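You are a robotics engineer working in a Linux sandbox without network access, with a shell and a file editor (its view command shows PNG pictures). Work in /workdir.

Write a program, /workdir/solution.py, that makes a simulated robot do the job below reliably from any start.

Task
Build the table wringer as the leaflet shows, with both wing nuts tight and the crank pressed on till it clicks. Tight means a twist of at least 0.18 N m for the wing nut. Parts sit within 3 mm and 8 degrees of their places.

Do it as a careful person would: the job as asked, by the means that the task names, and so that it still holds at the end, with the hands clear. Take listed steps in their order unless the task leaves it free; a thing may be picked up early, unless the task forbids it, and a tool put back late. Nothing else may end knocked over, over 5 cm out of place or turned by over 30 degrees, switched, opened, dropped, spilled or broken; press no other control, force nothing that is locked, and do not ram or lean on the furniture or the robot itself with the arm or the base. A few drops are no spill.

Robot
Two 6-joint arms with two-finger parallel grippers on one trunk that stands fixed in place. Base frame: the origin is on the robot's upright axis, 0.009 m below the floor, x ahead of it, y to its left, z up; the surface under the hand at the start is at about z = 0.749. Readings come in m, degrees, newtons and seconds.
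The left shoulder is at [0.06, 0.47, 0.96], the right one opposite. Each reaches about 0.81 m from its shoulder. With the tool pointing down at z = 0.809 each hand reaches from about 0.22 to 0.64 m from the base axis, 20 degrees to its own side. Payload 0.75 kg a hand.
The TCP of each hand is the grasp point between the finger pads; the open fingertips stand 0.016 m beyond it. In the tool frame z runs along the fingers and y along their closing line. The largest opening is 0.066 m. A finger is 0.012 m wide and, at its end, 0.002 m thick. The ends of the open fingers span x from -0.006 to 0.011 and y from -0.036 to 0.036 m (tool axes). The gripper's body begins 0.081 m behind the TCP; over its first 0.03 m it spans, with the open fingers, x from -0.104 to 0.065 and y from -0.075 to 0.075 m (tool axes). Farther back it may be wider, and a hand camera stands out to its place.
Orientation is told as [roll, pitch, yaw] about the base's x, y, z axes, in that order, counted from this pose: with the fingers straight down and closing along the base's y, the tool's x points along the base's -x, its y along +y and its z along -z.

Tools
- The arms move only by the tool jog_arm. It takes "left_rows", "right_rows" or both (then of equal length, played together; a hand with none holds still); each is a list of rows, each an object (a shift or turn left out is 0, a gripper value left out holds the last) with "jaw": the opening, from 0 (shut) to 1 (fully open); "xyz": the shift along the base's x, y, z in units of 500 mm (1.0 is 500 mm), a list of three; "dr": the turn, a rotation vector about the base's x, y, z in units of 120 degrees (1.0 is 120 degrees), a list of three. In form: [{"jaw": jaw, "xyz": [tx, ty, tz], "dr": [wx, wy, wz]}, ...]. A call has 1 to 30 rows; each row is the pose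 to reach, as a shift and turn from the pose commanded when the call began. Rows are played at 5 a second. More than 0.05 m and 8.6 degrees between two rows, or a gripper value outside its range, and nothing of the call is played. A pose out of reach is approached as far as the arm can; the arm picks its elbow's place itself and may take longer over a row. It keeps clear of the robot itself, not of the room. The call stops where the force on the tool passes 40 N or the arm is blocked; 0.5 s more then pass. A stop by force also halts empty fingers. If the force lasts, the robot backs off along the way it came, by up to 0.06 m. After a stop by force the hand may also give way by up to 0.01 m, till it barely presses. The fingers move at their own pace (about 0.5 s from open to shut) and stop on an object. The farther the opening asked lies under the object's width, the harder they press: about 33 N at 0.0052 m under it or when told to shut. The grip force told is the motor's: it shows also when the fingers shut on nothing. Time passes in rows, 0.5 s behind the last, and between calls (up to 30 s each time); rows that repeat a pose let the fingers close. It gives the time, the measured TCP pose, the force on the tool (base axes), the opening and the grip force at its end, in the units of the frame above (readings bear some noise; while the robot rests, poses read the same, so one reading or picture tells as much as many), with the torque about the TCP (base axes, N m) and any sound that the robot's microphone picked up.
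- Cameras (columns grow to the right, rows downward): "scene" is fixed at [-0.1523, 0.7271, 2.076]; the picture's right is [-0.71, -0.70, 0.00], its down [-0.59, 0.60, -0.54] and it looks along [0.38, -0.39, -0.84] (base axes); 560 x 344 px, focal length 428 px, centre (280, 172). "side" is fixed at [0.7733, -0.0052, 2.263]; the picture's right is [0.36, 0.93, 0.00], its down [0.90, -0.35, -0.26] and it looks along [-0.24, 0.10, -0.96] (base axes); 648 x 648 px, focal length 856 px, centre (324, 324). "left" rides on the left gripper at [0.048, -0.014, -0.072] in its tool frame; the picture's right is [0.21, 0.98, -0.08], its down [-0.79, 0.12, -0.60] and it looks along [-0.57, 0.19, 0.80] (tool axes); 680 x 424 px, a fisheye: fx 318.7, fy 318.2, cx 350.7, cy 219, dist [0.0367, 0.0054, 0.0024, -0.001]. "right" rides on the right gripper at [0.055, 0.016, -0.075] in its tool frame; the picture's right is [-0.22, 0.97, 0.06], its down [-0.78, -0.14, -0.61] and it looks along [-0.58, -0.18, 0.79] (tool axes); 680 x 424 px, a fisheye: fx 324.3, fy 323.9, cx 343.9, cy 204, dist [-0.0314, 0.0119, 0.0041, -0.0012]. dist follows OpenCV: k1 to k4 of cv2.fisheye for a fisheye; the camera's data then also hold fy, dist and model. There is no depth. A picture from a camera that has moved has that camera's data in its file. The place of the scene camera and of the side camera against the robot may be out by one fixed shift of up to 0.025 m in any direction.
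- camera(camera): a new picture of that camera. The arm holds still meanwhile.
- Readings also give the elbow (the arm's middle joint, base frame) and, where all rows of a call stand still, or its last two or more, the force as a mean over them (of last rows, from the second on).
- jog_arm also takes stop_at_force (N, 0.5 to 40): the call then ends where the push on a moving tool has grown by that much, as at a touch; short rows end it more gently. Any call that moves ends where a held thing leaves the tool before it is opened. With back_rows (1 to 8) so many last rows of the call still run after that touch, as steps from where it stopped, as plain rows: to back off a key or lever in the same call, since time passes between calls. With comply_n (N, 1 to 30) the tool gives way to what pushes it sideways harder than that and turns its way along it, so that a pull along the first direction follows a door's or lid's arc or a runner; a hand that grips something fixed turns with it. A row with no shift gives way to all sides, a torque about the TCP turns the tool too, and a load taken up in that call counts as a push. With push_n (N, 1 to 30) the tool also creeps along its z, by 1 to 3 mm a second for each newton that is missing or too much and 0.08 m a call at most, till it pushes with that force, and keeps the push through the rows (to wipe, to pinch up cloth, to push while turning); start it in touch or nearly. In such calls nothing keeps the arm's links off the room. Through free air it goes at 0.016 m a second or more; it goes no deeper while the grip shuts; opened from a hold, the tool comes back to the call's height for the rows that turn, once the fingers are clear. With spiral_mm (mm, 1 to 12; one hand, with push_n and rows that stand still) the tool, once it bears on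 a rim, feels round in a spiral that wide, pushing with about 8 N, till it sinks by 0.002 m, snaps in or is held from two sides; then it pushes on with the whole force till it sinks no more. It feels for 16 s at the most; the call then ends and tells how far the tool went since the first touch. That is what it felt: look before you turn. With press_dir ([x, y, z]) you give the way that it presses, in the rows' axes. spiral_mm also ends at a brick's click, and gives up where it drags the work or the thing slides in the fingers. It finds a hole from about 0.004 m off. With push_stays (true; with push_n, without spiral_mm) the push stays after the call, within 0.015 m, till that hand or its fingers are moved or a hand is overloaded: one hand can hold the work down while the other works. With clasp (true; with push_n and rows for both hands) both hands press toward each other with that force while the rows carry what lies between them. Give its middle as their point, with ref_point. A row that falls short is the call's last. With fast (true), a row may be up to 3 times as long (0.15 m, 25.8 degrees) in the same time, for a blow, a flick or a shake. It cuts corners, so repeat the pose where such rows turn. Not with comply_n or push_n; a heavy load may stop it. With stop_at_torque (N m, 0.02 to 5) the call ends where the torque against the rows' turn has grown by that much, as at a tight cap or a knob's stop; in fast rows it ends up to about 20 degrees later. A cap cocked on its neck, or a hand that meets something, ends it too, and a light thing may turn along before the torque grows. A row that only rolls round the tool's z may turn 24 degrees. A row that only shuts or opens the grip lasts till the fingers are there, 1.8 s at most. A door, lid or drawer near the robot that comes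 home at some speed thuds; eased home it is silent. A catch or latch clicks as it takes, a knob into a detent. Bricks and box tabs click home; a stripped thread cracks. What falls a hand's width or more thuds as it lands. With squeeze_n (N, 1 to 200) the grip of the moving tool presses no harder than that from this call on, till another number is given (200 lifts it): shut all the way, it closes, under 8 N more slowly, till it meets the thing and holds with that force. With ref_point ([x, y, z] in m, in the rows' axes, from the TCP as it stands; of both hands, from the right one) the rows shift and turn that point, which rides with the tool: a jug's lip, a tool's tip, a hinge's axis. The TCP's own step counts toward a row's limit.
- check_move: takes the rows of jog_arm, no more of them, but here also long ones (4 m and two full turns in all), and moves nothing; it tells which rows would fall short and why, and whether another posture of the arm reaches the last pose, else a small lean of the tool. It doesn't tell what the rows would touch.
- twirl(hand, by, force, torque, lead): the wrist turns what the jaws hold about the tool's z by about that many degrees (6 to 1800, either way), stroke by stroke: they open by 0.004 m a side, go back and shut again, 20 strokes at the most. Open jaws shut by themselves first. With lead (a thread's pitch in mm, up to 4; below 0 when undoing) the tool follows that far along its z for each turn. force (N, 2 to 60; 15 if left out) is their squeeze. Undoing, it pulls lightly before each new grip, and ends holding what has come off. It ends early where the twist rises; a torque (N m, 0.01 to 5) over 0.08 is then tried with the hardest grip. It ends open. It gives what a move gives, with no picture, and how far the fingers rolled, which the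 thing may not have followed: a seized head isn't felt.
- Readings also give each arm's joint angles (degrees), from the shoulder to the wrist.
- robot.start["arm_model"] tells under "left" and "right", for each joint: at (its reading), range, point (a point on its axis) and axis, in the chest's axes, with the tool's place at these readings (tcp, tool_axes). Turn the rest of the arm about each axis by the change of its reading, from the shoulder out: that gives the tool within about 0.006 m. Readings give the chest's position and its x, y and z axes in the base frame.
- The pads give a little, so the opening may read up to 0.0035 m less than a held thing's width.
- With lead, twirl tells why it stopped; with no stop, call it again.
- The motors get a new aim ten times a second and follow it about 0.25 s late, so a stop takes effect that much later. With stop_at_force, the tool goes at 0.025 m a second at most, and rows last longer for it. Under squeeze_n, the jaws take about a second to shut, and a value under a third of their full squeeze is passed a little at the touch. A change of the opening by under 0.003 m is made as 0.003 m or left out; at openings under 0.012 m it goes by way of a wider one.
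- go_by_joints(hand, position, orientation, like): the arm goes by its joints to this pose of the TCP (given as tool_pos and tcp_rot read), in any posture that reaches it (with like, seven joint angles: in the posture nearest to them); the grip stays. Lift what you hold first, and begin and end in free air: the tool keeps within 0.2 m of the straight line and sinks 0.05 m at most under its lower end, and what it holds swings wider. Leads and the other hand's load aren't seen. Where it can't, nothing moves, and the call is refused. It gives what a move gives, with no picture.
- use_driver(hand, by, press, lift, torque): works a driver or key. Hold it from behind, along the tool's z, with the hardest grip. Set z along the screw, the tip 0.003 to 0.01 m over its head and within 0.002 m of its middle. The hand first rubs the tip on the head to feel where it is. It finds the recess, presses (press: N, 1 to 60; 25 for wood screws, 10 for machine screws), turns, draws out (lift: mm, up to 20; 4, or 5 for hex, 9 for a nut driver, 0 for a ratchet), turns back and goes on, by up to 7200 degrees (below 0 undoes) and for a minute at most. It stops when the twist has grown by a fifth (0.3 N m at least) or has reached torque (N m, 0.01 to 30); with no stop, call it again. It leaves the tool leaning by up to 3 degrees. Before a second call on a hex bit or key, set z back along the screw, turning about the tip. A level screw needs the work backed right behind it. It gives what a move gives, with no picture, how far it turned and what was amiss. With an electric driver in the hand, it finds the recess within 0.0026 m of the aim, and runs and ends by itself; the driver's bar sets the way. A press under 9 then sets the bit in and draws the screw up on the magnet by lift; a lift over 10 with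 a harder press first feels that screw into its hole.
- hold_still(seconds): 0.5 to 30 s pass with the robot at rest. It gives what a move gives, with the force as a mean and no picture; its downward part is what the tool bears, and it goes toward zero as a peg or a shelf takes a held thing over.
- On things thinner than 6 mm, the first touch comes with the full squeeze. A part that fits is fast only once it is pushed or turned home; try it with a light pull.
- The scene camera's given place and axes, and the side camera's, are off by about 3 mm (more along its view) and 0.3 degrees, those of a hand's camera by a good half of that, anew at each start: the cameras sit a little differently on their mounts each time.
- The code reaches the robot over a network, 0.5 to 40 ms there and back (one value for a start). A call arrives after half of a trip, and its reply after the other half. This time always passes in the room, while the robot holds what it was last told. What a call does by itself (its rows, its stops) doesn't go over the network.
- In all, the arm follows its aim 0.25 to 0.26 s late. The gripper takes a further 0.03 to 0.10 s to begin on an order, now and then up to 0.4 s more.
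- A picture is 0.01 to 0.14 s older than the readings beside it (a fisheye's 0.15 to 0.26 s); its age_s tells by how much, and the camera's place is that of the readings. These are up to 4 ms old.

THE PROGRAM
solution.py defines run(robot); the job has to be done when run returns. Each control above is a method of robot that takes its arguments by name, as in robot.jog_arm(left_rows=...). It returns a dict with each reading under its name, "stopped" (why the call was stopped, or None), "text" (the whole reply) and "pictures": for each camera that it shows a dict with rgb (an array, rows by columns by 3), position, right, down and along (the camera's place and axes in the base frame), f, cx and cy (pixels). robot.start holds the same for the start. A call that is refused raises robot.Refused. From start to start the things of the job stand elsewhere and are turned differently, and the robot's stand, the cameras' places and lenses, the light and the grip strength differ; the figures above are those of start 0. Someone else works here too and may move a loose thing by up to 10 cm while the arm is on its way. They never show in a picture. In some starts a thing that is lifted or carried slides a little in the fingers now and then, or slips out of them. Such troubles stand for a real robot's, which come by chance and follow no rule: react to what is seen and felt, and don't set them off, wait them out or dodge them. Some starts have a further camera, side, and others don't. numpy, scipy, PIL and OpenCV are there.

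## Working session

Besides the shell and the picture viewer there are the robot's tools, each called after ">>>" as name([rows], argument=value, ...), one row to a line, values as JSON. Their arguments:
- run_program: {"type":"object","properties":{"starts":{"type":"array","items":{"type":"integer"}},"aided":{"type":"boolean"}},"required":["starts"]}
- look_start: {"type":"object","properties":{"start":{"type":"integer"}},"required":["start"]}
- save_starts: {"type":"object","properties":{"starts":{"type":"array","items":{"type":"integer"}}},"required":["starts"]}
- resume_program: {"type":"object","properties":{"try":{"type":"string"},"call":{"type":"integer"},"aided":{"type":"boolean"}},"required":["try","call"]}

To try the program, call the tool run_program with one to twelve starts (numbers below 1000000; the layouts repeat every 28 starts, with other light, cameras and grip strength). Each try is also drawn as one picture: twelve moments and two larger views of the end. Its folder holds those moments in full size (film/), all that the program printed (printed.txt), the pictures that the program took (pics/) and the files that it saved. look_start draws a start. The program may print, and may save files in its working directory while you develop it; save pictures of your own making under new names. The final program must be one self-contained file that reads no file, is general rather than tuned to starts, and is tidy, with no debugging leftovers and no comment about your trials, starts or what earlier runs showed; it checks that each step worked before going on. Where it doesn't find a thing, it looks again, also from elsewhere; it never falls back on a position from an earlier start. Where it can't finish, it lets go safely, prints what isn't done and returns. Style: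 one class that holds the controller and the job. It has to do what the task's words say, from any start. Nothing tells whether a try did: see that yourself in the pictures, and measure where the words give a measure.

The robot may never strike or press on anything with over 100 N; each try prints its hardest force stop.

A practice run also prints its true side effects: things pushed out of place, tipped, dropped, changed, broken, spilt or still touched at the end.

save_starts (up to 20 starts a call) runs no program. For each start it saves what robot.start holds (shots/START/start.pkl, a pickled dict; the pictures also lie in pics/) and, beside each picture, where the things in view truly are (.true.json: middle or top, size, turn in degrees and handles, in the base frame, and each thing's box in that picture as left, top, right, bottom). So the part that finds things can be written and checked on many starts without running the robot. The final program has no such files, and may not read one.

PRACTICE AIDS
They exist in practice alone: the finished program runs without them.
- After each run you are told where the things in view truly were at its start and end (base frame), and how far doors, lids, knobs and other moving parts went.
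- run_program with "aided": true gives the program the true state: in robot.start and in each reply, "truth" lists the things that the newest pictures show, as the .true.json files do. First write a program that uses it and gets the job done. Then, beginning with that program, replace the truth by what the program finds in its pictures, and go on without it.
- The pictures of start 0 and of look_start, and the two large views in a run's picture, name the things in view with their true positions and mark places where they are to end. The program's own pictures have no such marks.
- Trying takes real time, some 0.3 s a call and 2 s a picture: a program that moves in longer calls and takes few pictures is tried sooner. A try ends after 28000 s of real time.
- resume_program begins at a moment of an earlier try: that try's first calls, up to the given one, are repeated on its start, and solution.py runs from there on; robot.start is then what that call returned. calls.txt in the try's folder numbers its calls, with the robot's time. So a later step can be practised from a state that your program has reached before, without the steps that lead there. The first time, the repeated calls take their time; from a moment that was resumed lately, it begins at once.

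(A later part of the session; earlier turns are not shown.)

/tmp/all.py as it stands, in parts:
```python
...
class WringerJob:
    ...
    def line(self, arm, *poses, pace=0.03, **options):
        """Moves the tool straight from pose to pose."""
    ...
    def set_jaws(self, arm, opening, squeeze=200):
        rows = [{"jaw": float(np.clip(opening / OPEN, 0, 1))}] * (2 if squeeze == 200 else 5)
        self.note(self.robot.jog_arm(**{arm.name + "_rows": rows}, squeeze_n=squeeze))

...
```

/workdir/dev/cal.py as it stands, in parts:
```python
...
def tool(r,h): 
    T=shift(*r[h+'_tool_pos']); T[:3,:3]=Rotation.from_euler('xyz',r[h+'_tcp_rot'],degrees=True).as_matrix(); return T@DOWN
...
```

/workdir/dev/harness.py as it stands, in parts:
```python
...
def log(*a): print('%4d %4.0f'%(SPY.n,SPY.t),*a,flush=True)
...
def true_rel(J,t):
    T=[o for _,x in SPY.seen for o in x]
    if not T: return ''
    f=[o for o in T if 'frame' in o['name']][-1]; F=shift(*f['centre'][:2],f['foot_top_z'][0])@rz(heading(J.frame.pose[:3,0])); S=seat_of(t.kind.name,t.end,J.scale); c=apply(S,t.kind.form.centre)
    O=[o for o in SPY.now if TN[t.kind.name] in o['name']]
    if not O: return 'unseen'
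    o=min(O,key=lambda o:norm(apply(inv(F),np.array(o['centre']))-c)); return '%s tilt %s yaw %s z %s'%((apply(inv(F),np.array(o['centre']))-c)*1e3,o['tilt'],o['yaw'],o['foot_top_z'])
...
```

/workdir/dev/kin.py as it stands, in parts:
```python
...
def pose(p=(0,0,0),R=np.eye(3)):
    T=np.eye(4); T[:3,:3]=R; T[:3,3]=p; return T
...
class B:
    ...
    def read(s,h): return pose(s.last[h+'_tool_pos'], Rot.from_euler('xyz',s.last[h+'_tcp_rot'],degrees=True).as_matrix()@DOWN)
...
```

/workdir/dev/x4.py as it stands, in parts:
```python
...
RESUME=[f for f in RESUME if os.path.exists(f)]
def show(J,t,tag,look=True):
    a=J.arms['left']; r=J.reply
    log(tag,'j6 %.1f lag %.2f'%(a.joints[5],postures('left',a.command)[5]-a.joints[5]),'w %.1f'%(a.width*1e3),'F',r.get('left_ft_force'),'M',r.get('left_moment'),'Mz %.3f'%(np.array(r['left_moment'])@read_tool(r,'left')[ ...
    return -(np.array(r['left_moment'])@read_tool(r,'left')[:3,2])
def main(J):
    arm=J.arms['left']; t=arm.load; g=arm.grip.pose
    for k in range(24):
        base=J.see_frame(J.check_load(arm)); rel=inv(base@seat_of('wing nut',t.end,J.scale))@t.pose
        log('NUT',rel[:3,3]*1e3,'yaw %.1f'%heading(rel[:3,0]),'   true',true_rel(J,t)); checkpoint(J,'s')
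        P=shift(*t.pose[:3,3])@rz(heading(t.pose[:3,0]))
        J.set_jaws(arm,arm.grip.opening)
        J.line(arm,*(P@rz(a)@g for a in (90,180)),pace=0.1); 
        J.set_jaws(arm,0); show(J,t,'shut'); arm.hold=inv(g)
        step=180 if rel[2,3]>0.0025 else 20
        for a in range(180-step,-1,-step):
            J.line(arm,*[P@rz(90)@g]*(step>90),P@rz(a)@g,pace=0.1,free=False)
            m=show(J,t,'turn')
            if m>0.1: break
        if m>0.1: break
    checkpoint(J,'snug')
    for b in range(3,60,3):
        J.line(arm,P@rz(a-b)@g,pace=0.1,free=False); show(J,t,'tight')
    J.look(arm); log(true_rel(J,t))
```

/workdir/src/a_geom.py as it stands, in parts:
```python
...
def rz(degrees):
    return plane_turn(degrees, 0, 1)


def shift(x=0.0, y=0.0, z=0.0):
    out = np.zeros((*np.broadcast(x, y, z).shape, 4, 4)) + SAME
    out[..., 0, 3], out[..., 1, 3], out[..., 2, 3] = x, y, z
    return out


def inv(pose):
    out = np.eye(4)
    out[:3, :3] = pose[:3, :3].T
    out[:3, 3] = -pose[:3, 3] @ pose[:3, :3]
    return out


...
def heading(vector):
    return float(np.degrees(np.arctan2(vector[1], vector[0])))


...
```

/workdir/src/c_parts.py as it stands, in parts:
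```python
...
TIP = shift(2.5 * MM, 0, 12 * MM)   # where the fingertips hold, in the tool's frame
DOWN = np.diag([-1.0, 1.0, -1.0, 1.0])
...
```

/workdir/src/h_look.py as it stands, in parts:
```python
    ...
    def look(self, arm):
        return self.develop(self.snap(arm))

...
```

```bash
cd /workdir; grep -v "checkp\|frame fr" runs/022_start48/out.txt | cut -c1-160 | sed 's/  */ /g'
```

```text
 807 1129 resumed /workdir/runs/021_start48/ck_nutturned_807.pkl
 808 1129 load wing s27 w28 n85 [ 0.2 -0. 0. -0.3 2.6 -0.6] dw -1.4
 808 1129 NUT [-0.3 2.3 7.8] yaw -93.9 true [-0.9 -0.9 5.2] tilt 0 yaw -161.0 z [0.924, 0.944]
 811 1135 shut j6 -27.1 lag -0.16 w 32.0 F [-8.4, 2.1, 0.1] M [0.0, -0.13, 0.02] Mz -0.011 tool [-0. 2.8 37.3]
 812 1138 turn j6 152.5 lag 0.18 w 32.0 F [5.1, -1.7, 5.3] M [0.16, 0.3, -0.01] Mz -0.009 tool [-0.5 -4.6 36.9]
 813 1138 load wing s26 w26 n82 [ 2.4 -0.3 1.3 -0. 0.5 1. ] dw -1.8
 813 1138 NUT [-0.3 2.9 9.9] yaw -94.6 true [-0.9 -0.9 5.2] tilt 0 yaw 18.0 z [0.924, 0.944]
 816 1144 shut j6 -26.3 lag -0.19 w 32.0 F [0.0, 0.4, 1.5] M [0.21, 0.18, -0.04] Mz 0.031 tool [ 0.3 3. 35.7]
 817 1147 turn j6 153.1 lag 0.31 w 32.0 F [-1.1, -0.2, 4.0] M [0.0, 0.06, 0.03] Mz -0.034 tool [-0.2 -4.3 35.3]
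 818 1147 load wing s26 w27 n82 [ 1.8 -0.3 1.7 -0.2 1.7 1. ] dw -1.8
 818 1147 NUT [-0.5 2.7 8.2] yaw -95.2 true [-0.9 -0.9 4.2] tilt 0 yaw -164.0 z [0.923, 0.943]
 821 1153 shut j6 -26.0 lag -0.03 w 32.4 F [-3.1, 0.5, -0.4] M [-0.07, -0.03, 0.01] Mz -0.009 tool [ 0.5 4.3 31.4]
 822 1156 turn j6 153.9 lag 0.14 w 32.4 F [6.4, -0.9, 2.3] M [0.27, 0.25, 0.04] Mz -0.055 tool [-0.6 -5.5 31.5]
 823 1156 load wing s26 w27 n83 [ 2.4 -0.2 -0.4 -0.2 2.7 0.5] dw -1.4
 823 1156 NUT [-0.6 2.3 6.2] yaw -95.7 true [-0.9 -0.9 4.2] tilt 0 yaw 16.0 z [0.923, 0.943]
 826 1161 shut j6 -25.4 lag -0.05 w 32.4 F [-4.9, -0.1, 0.8] M [-0.02, -0.04, -0.05] Mz 0.052 tool [ 0.1 1.1 32.6]
 827 1164 turn j6 154.0 lag 0.47 w 32.4 F [8.9, -1.0, 3.1] M [0.07, 0.15, 0.0] Mz -0.009 tool [-0.3 -2.7 32. ]
 828 1164 load wing s24 w25 n84 [-0.3 -0.2 0.1 -0.2 1.2 1.1] dw -1.4
 828 1164 NUT [-0.4 2.5 6.5] yaw -96.2 true [-0.9 -0.9 3.2] tilt 0 yaw -165.0 z [0.923, 0.942]
 831 1170 shut j6 -24.9 lag -0.15 w 32.4 F [-8.3, 1.8, 0.5] M [-0.06, -0.12, 0.0] Mz 0.007 tool [ 0.2 2.7 32.8]
 832 1173 turn j6 154.8 lag 0.38 w 32.4 F [4.4, -1.4, 5.2] M [0.01, 0.23, -0.02] Mz 0.005 tool [-0.4 -4.4 32. ]
 833 1173 load wing s26 w27 n88 [ 1.6 -0.3 0.6 -0.1 0.8 0.7] dw -1.4
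 833 1173 NUT [-0.4 2.3 6.1] yaw -96.8 true [-0.9 -0.9 3.2] tilt 0 yaw 15.0 z [0.922, 0.942]
 836 1180 shut j6 -24.1 lag -0.20 w 32.4 F [-8.4, 1.3, 0.1] M [-0.09, -0.15, -0.02] Mz 0.029 tool [ 0.4 2.8 30.8]
 837 1183 turn j6 155.1 lag 0.58 w 32.4 F [4.3, -1.5, 4.2] M [0.02, 0.27, 0.01] Mz -0.027 tool [-0.5 -4.2 30.5]
 838 1183 load wing s25 w27 n85 [ 1. -0.2 0. -0.4 2.5 0.5] dw -1.4
 838 1183 NUT [-0.4 2.3 4.9] yaw -96.8 true [-0.9 -0.9 2.2] tilt 0 yaw -165.0 z [0.922, 0.941]
 841 1189 shut j6 -24.1 lag -0.15 w 32.4 F [-7.3, 1.5, 0.6] M [-0.07, -0.1, -0.01] Mz 0.015 tool [ 0.2 2.7 30.9]
 842 1192 turn j6 155.2 lag 0.45 w 32.4 F [1.1, -0.7, 4.9] M [0.0, 0.07, 0.03] Mz -0.034 tool [-0.5 -4.4 30.5]
 843 1192 load wing s26 w25 n84 [ 0.8 -0.2 0.6 -0.4 2.9 0.7] dw -1.4
 843 1192 NUT [-0.3 2. 4.1] yaw -97.3 true [-0.9 -0.9 2.2] tilt 0 yaw 15.0 z [0.921, 0.941]
 846 1198 shut j6 -23.8 lag -0.07 w 32.4 F [-7.3, 1.2, 0.2] M [-0.07, -0.03, -0.05] Mz 0.051 tool [ 0.3 2.4 29.6]
 847 1201 turn j6 155.9 lag 0.22 w 32.4 F [2.9, -1.0, 4.4] M [0.07, 0.13, 0.06] Mz -0.068 tool [-0.4 -4. 29.2]
 848 1201 load wing s26 w27 n88 [ 0.6 -0.2 -0.3 -0.3 2.7 0.2] dw -1.4
 848 1201 NUT [-0.3 2.2 3.8] yaw -97.3 true [-0.9 -0.9 1.2] tilt 0 yaw -165.0 z [0.921, 0.94]
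 851 1206 shut j6 -23.8 lag -0.14 w 32.4 F [-1.2, 0.7, -0.3] M [0.0, -0.07, -0.05] Mz 0.054 tool [ 0.4 3.3 28.4]
 852 1209 turn j6 155.7 lag 0.38 w 32.4 F [5.2, -1.4, 3.7] M [0.33, 0.25, -0.02] Mz 0.005 tool [-0.6 -4.6 28.2]
 853 1209 load wing s22 w22 n81 [ 1.2 -0.2 -1.2 0. -2.9 0.3] dw -1.4
 853 1209 NUT [-0.6 0.7 3.7] yaw -97.1 true [-0.9 -0.9 1.2] tilt 0 yaw 16.0 z [0.92, 0.94]
 856 1216 shut j6 -23.8 lag -0.35 w 32.4 F [-1.3, 1.0, 1.8] M [0.23, 0.13, -0.05] Mz 0.043 tool [ 0.1 -0.1 29.3]
 857 1219 turn j6 155.4 lag 0.34 w 32.4 F [14.7, -2.7, 1.7] M [0.24, 0.13, 0.04] Mz -0.043 tool [-0.5 -1.5 29. ]
 858 1219 load wing s24 w26 n86 [-1.6 -0.2 -0.3 -0.3 1.9 0.4] dw -1.4
 858 1219 NUT [-0.3 2.5 4.1] yaw -96.8 true [-0.9 -0.9 1.2] tilt 0 yaw -165.0 z [0.92, 0.939]
 861 1224 shut j6 -23.9 lag -0.54 w 32.4 F [2.5, -1.0, 1.3] M [-0.02, 0.12, -0.03] Mz 0.021 tool [ 0.5 4.1 29.6]
 862 1227 turn j6 155.0 lag 0.44 w 32.4 F [0.2, -0.3, 3.7] M [0.07, 0.07, 0.04] Mz -0.044 tool [-0.7 -5.5 29.2]
 863 1227 load wing s24 w25 n81 [ 2.3 -0.2 0.3 -0. -6. 0. ] dw -1.4
 863 1227 NUT [-0.8 0.1 3.7] yaw -96.2 true [-0.9 -0.9 0.2] tilt 0 yaw 16.0 z [0.919, 0.939]
 866 1233 shut j6 -25.0 lag -0.34 w 32.4 F [-2.2, 0.2, 0.5] M [0.17, 0.14, 0.0] Mz -0.008 tool [ 0.1 -0.4 28.3]
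 867 1236 turn j6 153.7 lag 1.24 w 32.0 F [9.6, -2.1, 0.9] M [-0.03, 0.0, 0.16] Mz -0.160 tool [-0.6 -3.5 28.3]
 868 1237 tight j6 157.1 lag 0.78 w 31.6 F [2.7, -0.3, -0.7] M [-0.13, -0.14, 0.1] Mz -0.092 tool [-0.7 -4.2 28.3]
 869 1237 tight j6 160.3 lag 0.61 w 30.8 F [0.3, -0.3, -0.2] M [-0.12, -0.13, 0.07] Mz -0.063 tool [-1.1 -5. 28.2]
 870 1239 STOP jog_arm stopped in row 1 (left hand): the held thing left the tool; the commanded pose is now the measured one
 870 1239 tight j6 164.2 lag -0.27 w 2.3 F [-5.0, 1.2, -0.1] M [-0.03, -0.2, 0.03] Mz -0.017 tool [-1.3 -6.7 28.4]
 871 1239 tight j6 166.6 lag 0.39 w 2.3 F [-9.3, -0.1, -0.6] M [-0.06, 0.18, 0.04] Mz -0.052 tool [-1.4 -6.4 28.2]
 872 1240 tight j6 170.0 lag 0.00 w 2.3 F [-3.7, 1.1, 6.0] M [0.08, 0.28, 0.02] Mz -0.037 tool [-1.6 -6.1 28.2]
Traceback (most recent call last):
 File "solution.py", line 2264, in run
 try: main(J)
 ~~~~^^^
 File "solution.py", line 2291, in main
 J.line(arm,P@rz(a-b)@g,pace=0.1,free=False); show(J,t,'tight')
 ~~~~~~^^^^^^^^^^^^^^^^^^^^^^^^^^^^^^^^^^^^^
 File "solution.py", line 1530, in line
 raise Setback("it is out of reach")
<run_path>.Setback: it is out of reach
```

```bash
cd /workdir; grep "frame fr" runs/022_start48/out.txt | head -4; python - <<'EOF'
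s=open('dev/x4.py').read()
s="RESUME=['/workdir/runs/022_start48/ck_s_863.pkl']\n"+s[s.index('def show'):s.index('def main')]+'''
def main(J):
    arm=J.arms['left']; t=arm.load; g=shift(z=0.0095)@DOWN@inv(TIP); log('scale',J.scale,J.table,[o for o in SPY.now if 'frame' in o['name']])
    P=shift(*t.pose[:3,3])@rz(heading((arm.tool@inv(g))[:3,0]))
    J.set_jaws(arm,arm.grip.opening); arm.load=None
    J.line(arm,*(P@rz(a)@g for a in (90,180,260)),pace=0.1); 
    J.set_jaws(arm,0); show(J,t,'shut'); a=260
    while a>0:
        m=show(J,t,'turn %d'%a); a-=4 if m>0.08 else 10
        J.line(arm,P@rz(a)@g,pace=0.1,free=False)
        if a%30<4: J.look(arm); log(true_rel(J,t))
        if m>1.2: break
'''
open('dev/x4.py','w').write(s)
EOF
dev/mk dev/harness.py dev/x4.py
```

```text
 808 1129   frame frame s55 w52 n259 [-1.  -1.4 -1.2 -0.2 -0.4 -0. ] 
 813 1138   frame frame s52 w49 n227 [-0.5 -1.7 -1.7 -0.2 -0.3 -0. ] 
 818 1147   frame frame s52 w51 n212 [-0.7 -1.4 -1.8 -0.1 -0.4 -0.1] 
 823 1156   frame frame s53 w51 n203 [-0.8 -1.5 -1.7 -0.1 -0.4 -0.1] 
```

>>> resume_program(try="022_start48", call=863, aided=true)

```text
start 48: the program ran to its end; ended at 1229 s after 2 calls; force stops 0; side effects: the hand isn't clear of wringer bar; picture: runs/023_start48/film.png
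truly, at the start (base frame, m): green wringer frame middle [0.625, 0.071, 0.834], turned -78.0 degrees; white drip pan middle [0.607, 0.304, 0.745], turned -162.0 degrees; wooden bearing block middle [0.528, 0.549, 0.746], turned -169.0 degrees; wooden bearing block middle [0.617, -0.125, 0.746], turned 109.0 degrees; brass pressure block middle [0.424, -0.209, 0.758], turned 139.0 degrees; brass pressure block middle [0.51, -0.143, 0.758], turned -35.0 degrees; red rubber buffer middle [0.447, 0.414, 0.746], turned -173.0 degrees; red rubber buffer middle [0.463, -0.323, 0.746], turned 8.0 degrees; cream drive roller middle [0.481, 0.07, 0.761], turned -7.0 degrees; grey top roller middle [0.403, 0.076, 0.761], turned 177.0 degrees; green top bar middle [0.753, 0.5, 0.743], turned -87.0 degrees; wing nut middle [0.534, -0.306, 0.744], turned -90.0 degrees; wing nut middle [0.577, -0.162, 0.744], turned 31.0 degrees; green wringer crank middle [0.614, -0.315, 0.749], turned 16.0 degrees; wooden roller rest middle [0.438, 0.075, 0.75], turned -93.0 degrees
truly, at the end (base frame, m): green wringer frame middle [0.518, 0.484, 0.834], turned -68.0 degrees; white drip pan middle [0.519, 0.484, 0.753], turned -68.0 degrees; wooden bearing block middle [0.565, 0.366, 0.802], turned 112.0 degrees; wooden bearing block middle [0.47, 0.601, 0.802], turned -68.0 degrees; brass pressure block middle [0.566, 0.368, 0.874], turned 112.0 degrees; brass pressure block middle [0.471, 0.601, 0.874], turned -68.0 degrees; red rubber buffer middle [0.471, 0.602, 0.895], turned 172.0 degrees; cream drive roller middle [0.522, 0.472, 0.813], turned -158.0 degrees; grey top roller middle [0.519, 0.483, 0.851], turned -158.0 degrees; green top bar middle [0.518, 0.485, 0.912], turned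 -68.0 degrees; wing nut middle [0.584, 0.375, 0.929], turned 16.0 degrees; wing nut middle [0.577, -0.162, 0.744], turned 31.0 degrees; green wringer crank middle [0.614, -0.315, 0.749], turned 16.0 degrees; wooden roller rest middle [0.434, 0.076, 0.75], turned -93.0 degrees; masking tape middle [0.957, 0.507, 0.749], turned -137.0 degrees
```

```bash
cd /workdir; grep -v "checkp\|frame fr" runs/023_start48/out.txt | cut -c1-360 | sed 's/  */ /g; s/ M \[[^]]*\]//'
```

```text
 863 1228 resumed /workdir/runs/022_start48/ck_s_863.pkl
 863 1228 scale 0.939226338320377 0.7356909065889775 [{'name': 'green wringer frame', 'centre': [0.518, 0.484, 0.834], 'size': [0.291, 0.128, 0.193], 'yaw': -68.0, 'tilt': 0, 'foot_top_z': [0.737, 0.93]}]
Traceback (most recent call last):
 File "solution.py", line 2264, in run
 try: main(J)
 ~~~~^^^
 File "solution.py", line 2278, in main
 J.line(arm,*(P@rz(a)@g for a in (90,180,260)),pace=0.1);
 ~~~~~~^^^^^^^^^^^^^^^^^^^^^^^^^^^^^^^^^^^^^^^^^^^^^^^^^
 File "solution.py", line 1532, in line
 return self.follow(arm, rows[1:], **options)
 ~~~~~~~~~~~^^^^^^^^^^^^^^^^^^^^^^^^^^
 File "solution.py", line 2240, in follow
 q=arm.joints; r=_follow(J,arm,path,*a,**k); T=biased(arm.name,arm.bias,path[-1]); B=inv(rz(path[-1][0]))
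 ~~~~~~~^^^^^^^^^^^^^^^^^^^
 File "solution.py", line 1509, in follow
 self.note(self.robot.jog_arm(**{arm.name + "_rows": rows}, **fast, **options))
 ~~~~~~~~~~~~~~~~~~^^^^^^^^^^^^^^^^^^^^^^^^^^^^^^^^^^^^^^^^^^^^^^^^^
 File "solution.py", line 2208, in g
 s.n+=1; o=f(**k); s.keep(o); s.last=o; s.t=o.get('time_s',s.t)
 ~^^^^^
Refused: row 15 steps farther than a row can; nothing moved
```

```bash
cd /workdir; sed -i 's/pace=0.1/pace=0.075/g' dev/x4.py; dev/mk dev/harness.py dev/x4.py
```

```text
(no output)
```

>>> resume_program(try="022_start48", call=863, aided=true)

```text
start 48: the program ran to its end; ended at 1272 s after 56 calls; force stops 0; side effects: wringer nut is still touched; picture: runs/024_start48/film.png
truly, at the start (base frame, m): green wringer frame middle [0.625, 0.071, 0.834], turned -78.0 degrees; white drip pan middle [0.607, 0.304, 0.745], turned -162.0 degrees; wooden bearing block middle [0.528, 0.549, 0.746], turned -169.0 degrees; wooden bearing block middle [0.617, -0.125, 0.746], turned 109.0 degrees; brass pressure block middle [0.424, -0.209, 0.758], turned 139.0 degrees; brass pressure block middle [0.51, -0.143, 0.758], turned -35.0 degrees; red rubber buffer middle [0.447, 0.414, 0.746], turned -173.0 degrees; red rubber buffer middle [0.463, -0.323, 0.746], turned 8.0 degrees; cream drive roller middle [0.481, 0.07, 0.761], turned -7.0 degrees; grey top roller middle [0.403, 0.076, 0.761], turned 177.0 degrees; green top bar middle [0.753, 0.5, 0.743], turned -87.0 degrees; wing nut middle [0.534, -0.306, 0.744], turned -90.0 degrees; wing nut middle [0.577, -0.162, 0.744], turned 31.0 degrees; green wringer crank middle [0.614, -0.315, 0.749], turned 16.0 degrees; wooden roller rest middle [0.438, 0.075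, 0.75], turned -93.0 degrees
truly, at the end (base frame, m): green wringer frame middle [0.517, 0.484, 0.834], turned -68.0 degrees; white drip pan middle [0.519, 0.483, 0.753], turned -68.0 degrees; wooden bearing block middle [0.564, 0.366, 0.802], turned 112.0 degrees; wooden bearing block middle [0.47, 0.601, 0.802], turned -68.0 degrees; brass pressure block middle [0.565, 0.367, 0.874], turned 112.0 degrees; brass pressure block middle [0.471, 0.601, 0.874], turned -68.0 degrees; cream drive roller middle [0.521, 0.472, 0.813], turned -158.0 degrees; grey top roller middle [0.519, 0.483, 0.851], turned -158.0 degrees; green top bar middle [0.517, 0.485, 0.912], turned -68.0 degrees; wing nut middle [0.583, 0.374, 0.929], turned 152.0 degrees; wing nut middle [0.577, -0.162, 0.744], turned 31.0 degrees; green wringer crank middle [0.614, -0.315, 0.749], turned 16.0 degrees; wooden roller rest middle [0.434, 0.076, 0.75], turned -93.0 degrees; masking tape middle [0.957, 0.507, 0.749], turned -137.0 degrees
```

```bash
cd /workdir; grep -v "checkp\|frame fr\|scale" runs/024_start48/out.txt | cut -c1-360 | sed 's/  */ /g; s/ M \[[^]]*\]//'
```

```text
 863 1228 resumed /workdir/runs/022_start48/ck_s_863.pkl
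 866 1235 shut j6 -105.0 lag -0.10 w 13.3 F [8.2, -0.3, 0.1] Mz -0.020 tool [-1.7 -1.4 19.1]
 866 1235 turn 260 j6 -105.0 lag -0.10 w 13.3 F [8.2, -0.3, 0.1] Mz -0.020 tool [-1.7 -1.4 19.1]
 867 1236 turn 250 j6 -95.0 lag 0.39 w 13.3 F [6.7, -2.2, -9.9] Mz -0.017 tool [-1.7 -1.4 19.2]
 869 1236 [ 0. -1.3 0.2] tilt 0 yaw -5.0 z [0.919, 0.939]
 869 1236 turn 240 j6 -84.7 lag 0.08 w 13.3 F [-4.6, 0.0, -5.8] Mz 0.006 tool [-1. -1.2 19.1]
 870 1238 turn 230 j6 -74.9 lag 0.18 w 13.3 F [0.1, -0.2, -5.0] Mz 0.006 tool [-1.1 -0.9 19.2]
 871 1239 turn 220 j6 -65.1 lag 0.40 w 13.3 F [3.6, -1.5, -4.9] Mz -0.053 tool [-0.8 -0.7 19.2]
 873 1240 [ 0. -1.3 0.2] tilt 0 yaw -38.0 z [0.919, 0.939]
 873 1240 turn 210 j6 -55.3 lag 0.54 w 12.9 F [3.5, -1.5, -2.6] Mz -0.031 tool [-0.3 -0.8 18.9]
 874 1241 turn 200 j6 -44.8 lag 0.09 w 12.9 F [-2.1, -1.0, -4.9] Mz -0.032 tool [-0.5 -0.9 19.2]
 875 1242 turn 190 j6 -34.8 lag 0.06 w 12.9 F [-6.1, 0.9, -5.8] Mz -0.024 tool [-0.2 -0.9 19.2]
 877 1243 [ 0. -1.3 0.2] tilt 0 yaw -70.0 z [0.919, 0.939]
 877 1243 turn 180 j6 -25.0 lag 0.22 w 12.9 F [-3.5, -0.6, -5.7] Mz -0.058 tool [ 0.4 -0.9 18.9]
 878 1244 turn 170 j6 -15.0 lag 0.10 w 12.9 F [1.4, -0.6, -4.6] Mz -0.018 tool [ 0.5 -1. 19.2]
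 879 1245 turn 160 j6 -5.5 lag 0.56 w 12.9 F [-1.3, -0.4, -6.2] Mz -0.041 tool [ 0.5 -1.1 19.2]
 881 1246 [ 0. -1.3 0.2] tilt 0 yaw -101.0 z [0.919, 0.939]
 881 1246 turn 150 j6 4.6 lag 0.41 w 12.9 F [1.7, 0.3, -5.8] Mz -0.010 tool [ 0.6 -1.3 19.2]
 882 1247 turn 140 j6 14.5 lag 0.49 w 12.9 F [-1.0, -0.2, -5.8] Mz -0.004 tool [ 0.9 -1.3 19.2]
 883 1248 turn 130 j6 24.4 lag 0.52 w 12.9 F [5.2, -1.0, -2.2] Mz -0.032 tool [ 0.9 -1.3 19.1]
 885 1249 [ 0. -1.3 0.2] tilt 0 yaw -130.0 z [0.919, 0.939]
 885 1249 turn 120 j6 33.9 lag 1.00 w 12.9 F [10.4, -1.5, 0.3] Mz -0.131 tool [ 0.9 -1.5 19. ]
 886 1250 turn 116 j6 37.8 lag 1.13 w 12.9 F [10.5, -2.0, -0.5] Mz -0.123 tool [ 1. -1.4 19.1]
 887 1251 turn 112 j6 41.6 lag 1.23 w 12.9 F [8.0, -2.2, -0.3] Mz -0.192 tool [ 1. -1.5 19.1]
 888 1251 turn 108 j6 45.1 lag 1.73 w 12.9 F [8.6, -2.1, 0.8] Mz -0.224 tool [ 1. -1.6 19.1]
 889 1252 turn 104 j6 49.0 lag 1.81 w 12.9 F [6.5, -1.1, 0.2] Mz -0.239 tool [ 0.8 -1.7 19.1]
 890 1253 turn 100 j6 53.1 lag 1.78 w 12.9 F [7.6, -2.2, 0.1] Mz -0.259 tool [ 0.6 -1.7 19.1]
 891 1254 turn 96 j6 57.2 lag 1.64 w 13.3 F [6.9, -1.4, -0.3] Mz -0.258 tool [ 0.3 -1.8 19. ]
 893 1254 [ 0. -1.3 0.2] tilt 0 yaw -145.0 z [0.919, 0.939]
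 893 1254 turn 92 j6 61.5 lag 1.36 w 13.3 F [7.3, 0.1, 0.5] Mz -0.195 tool [-0.3 -1.8 18.8]
 894 1255 turn 88 j6 65.6 lag 1.25 w 13.7 F [9.3, -0.6, -0.7] Mz -0.179 tool [-0.7 -1.6 18.9]
 895 1256 turn 84 j6 69.6 lag 1.17 w 13.7 F [10.8, -0.7, 1.4] Mz -0.140 tool [-0.8 -1.5 18.9]
 896 1257 turn 80 j6 72.9 lag 1.89 w 13.7 F [10.2, -2.3, 1.6] Mz -0.279 tool [-0.8 -1.5 18.9]
 897 1257 turn 76 j6 76.5 lag 2.31 w 13.7 F [10.0, -2.4, -0.1] Mz -0.335 tool [-0.7 -1.6 18.9]
 898 1258 turn 72 j6 80.2 lag 2.61 w 13.7 F [9.8, -1.6, 0.1] Mz -0.410 tool [-0.7 -1.6 18.9]
 899 1259 turn 68 j6 83.9 lag 2.92 w 13.7 F [14.9, -1.8, 0.2] Mz -0.431 tool [-0.6 -1.7 19. ]
 900 1260 turn 64 j6 87.5 lag 3.32 w 14.0 F [13.8, -2.8, 0.5] Mz -0.464 tool [-0.6 -1.8 19. ]
 902 1260 [ 0. -1.3 0.2] tilt 0 yaw -157.0 z [0.919, 0.939]
 902 1260 turn 60 j6 91.8 lag 2.98 w 14.4 F [13.9, -2.5, 0.8] Mz -0.431 tool [-0.4 -2.4 18.9]
 903 1261 turn 56 j6 95.4 lag 3.41 w 14.8 F [9.8, -2.3, -0.4] Mz -0.482 tool [ 0.2 -2.9 19. ]
 904 1262 turn 52 j6 99.3 lag 3.52 w 14.8 F [13.5, -2.2, -0.2] Mz -0.554 tool [ 0.1 -3. 19. ]
 905 1263 turn 48 j6 103.2 lag 3.63 w 14.8 F [6.8, -2.8, -0.2] Mz -0.568 tool [-0.2 -3.2 19.2]
 906 1263 turn 44 j6 107.4 lag 3.39 w 14.8 F [10.4, -1.9, -0.5] Mz -0.515 tool [-0.2 -3.1 19.3]
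 907 1264 turn 40 j6 110.8 lag 3.97 w 14.8 F [6.1, -2.1, 0.5] Mz -0.551 tool [-0.4 -3.2 19.5]
 908 1265 turn 36 j6 114.6 lag 4.18 w 14.8 F [7.1, -1.9, -0.1] Mz -0.599 tool [-0.5 -3.3 19.6]
 910 1266 [ 0. -1.3 0.2] tilt 0 yaw -179.0 z [0.919, 0.939]
 910 1266 turn 32 j6 117.8 lag 5.02 w 14.8 F [8.4, -2.8, -0.3] Mz -0.736 tool [-0.4 -3.1 19.2]
 911 1266 turn 28 j6 121.2 lag 5.68 w 14.8 F [6.4, -2.2, -0.5] Mz -0.842 tool [-0.6 -3.3 19.6]
 912 1267 turn 24 j6 125.0 lag 5.87 w 14.8 F [6.6, -3.2, -0.2] Mz -0.897 tool [-0.7 -3.2 19.6]
 913 1268 turn 20 j6 128.5 lag 6.40 w 14.8 F [6.0, -3.0, 0.3] Mz -0.986 tool [-0.5 -3.1 19.8]
 914 1269 turn 16 j6 132.1 lag 6.78 w 14.8 F [5.1, -1.9, 0.2] Mz -1.064 tool [-0.7 -3.1 19.9]
 915 1269 turn 12 j6 135.6 lag 7.31 w 14.8 F [13.6, -3.7, 0.0] Mz -1.091 tool [-0.6 -2.9 19.9]
 916 1270 turn 8 j6 139.2 lag 7.73 w 14.8 F [10.8, -2.2, -0.1] Mz -1.126 tool [-0.6 -2.8 19.8]
 917 1271 turn 4 j6 142.8 lag 8.11 w 14.8 F [10.5, -3.4, -0.7] Mz -1.212 tool [-0.7 -2.8 19.8]
 919 1272 [ 0. -1.3 0.2] tilt 0 yaw 152.0 z [0.919, 0.939]
```

```bash
cd /workdir; cat dev/tl; python - <<'EOF'
import cv2,numpy as np
a=cv2.imread('runs/021_start48/v0801.jpg'); b=cv2.imread('runs/022_start48/v0863.jpg')
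cv2.imwrite('/tmp/t.jpg',np.hstack([a[150:800,350:1050],b[150:800,350:1050]]))
EOF
```

```text
#!/usr/bin/env python
import sys,cv2,glob,numpy as np
d=sorted(glob.glob('/workdir/runs/'+sys.argv[1]))[-1]; ims=[]
for n in sys.argv[2:]:
    im=cv2.imread(d+'/v%04d.jpg'%int(n)); cv2.putText(im,n,(10,40),0,1.2,(255,255,255),3); ims.append(im)
c=1 if len(ims)==1 else 2 if len(ims)<=6 else 3
while len(ims)%c: ims.append(ims[0]*0)
im=np.vstack([np.hstack(ims[i:i+c]) for i in range(0,len(ims),c)]); s=min(1,1600/im.shape[1])
cv2.imwrite('/tmp/t.jpg',cv2.resize(im,None,fx=s,fy=s,interpolation=cv2.INTER_AREA),[1,88])
```

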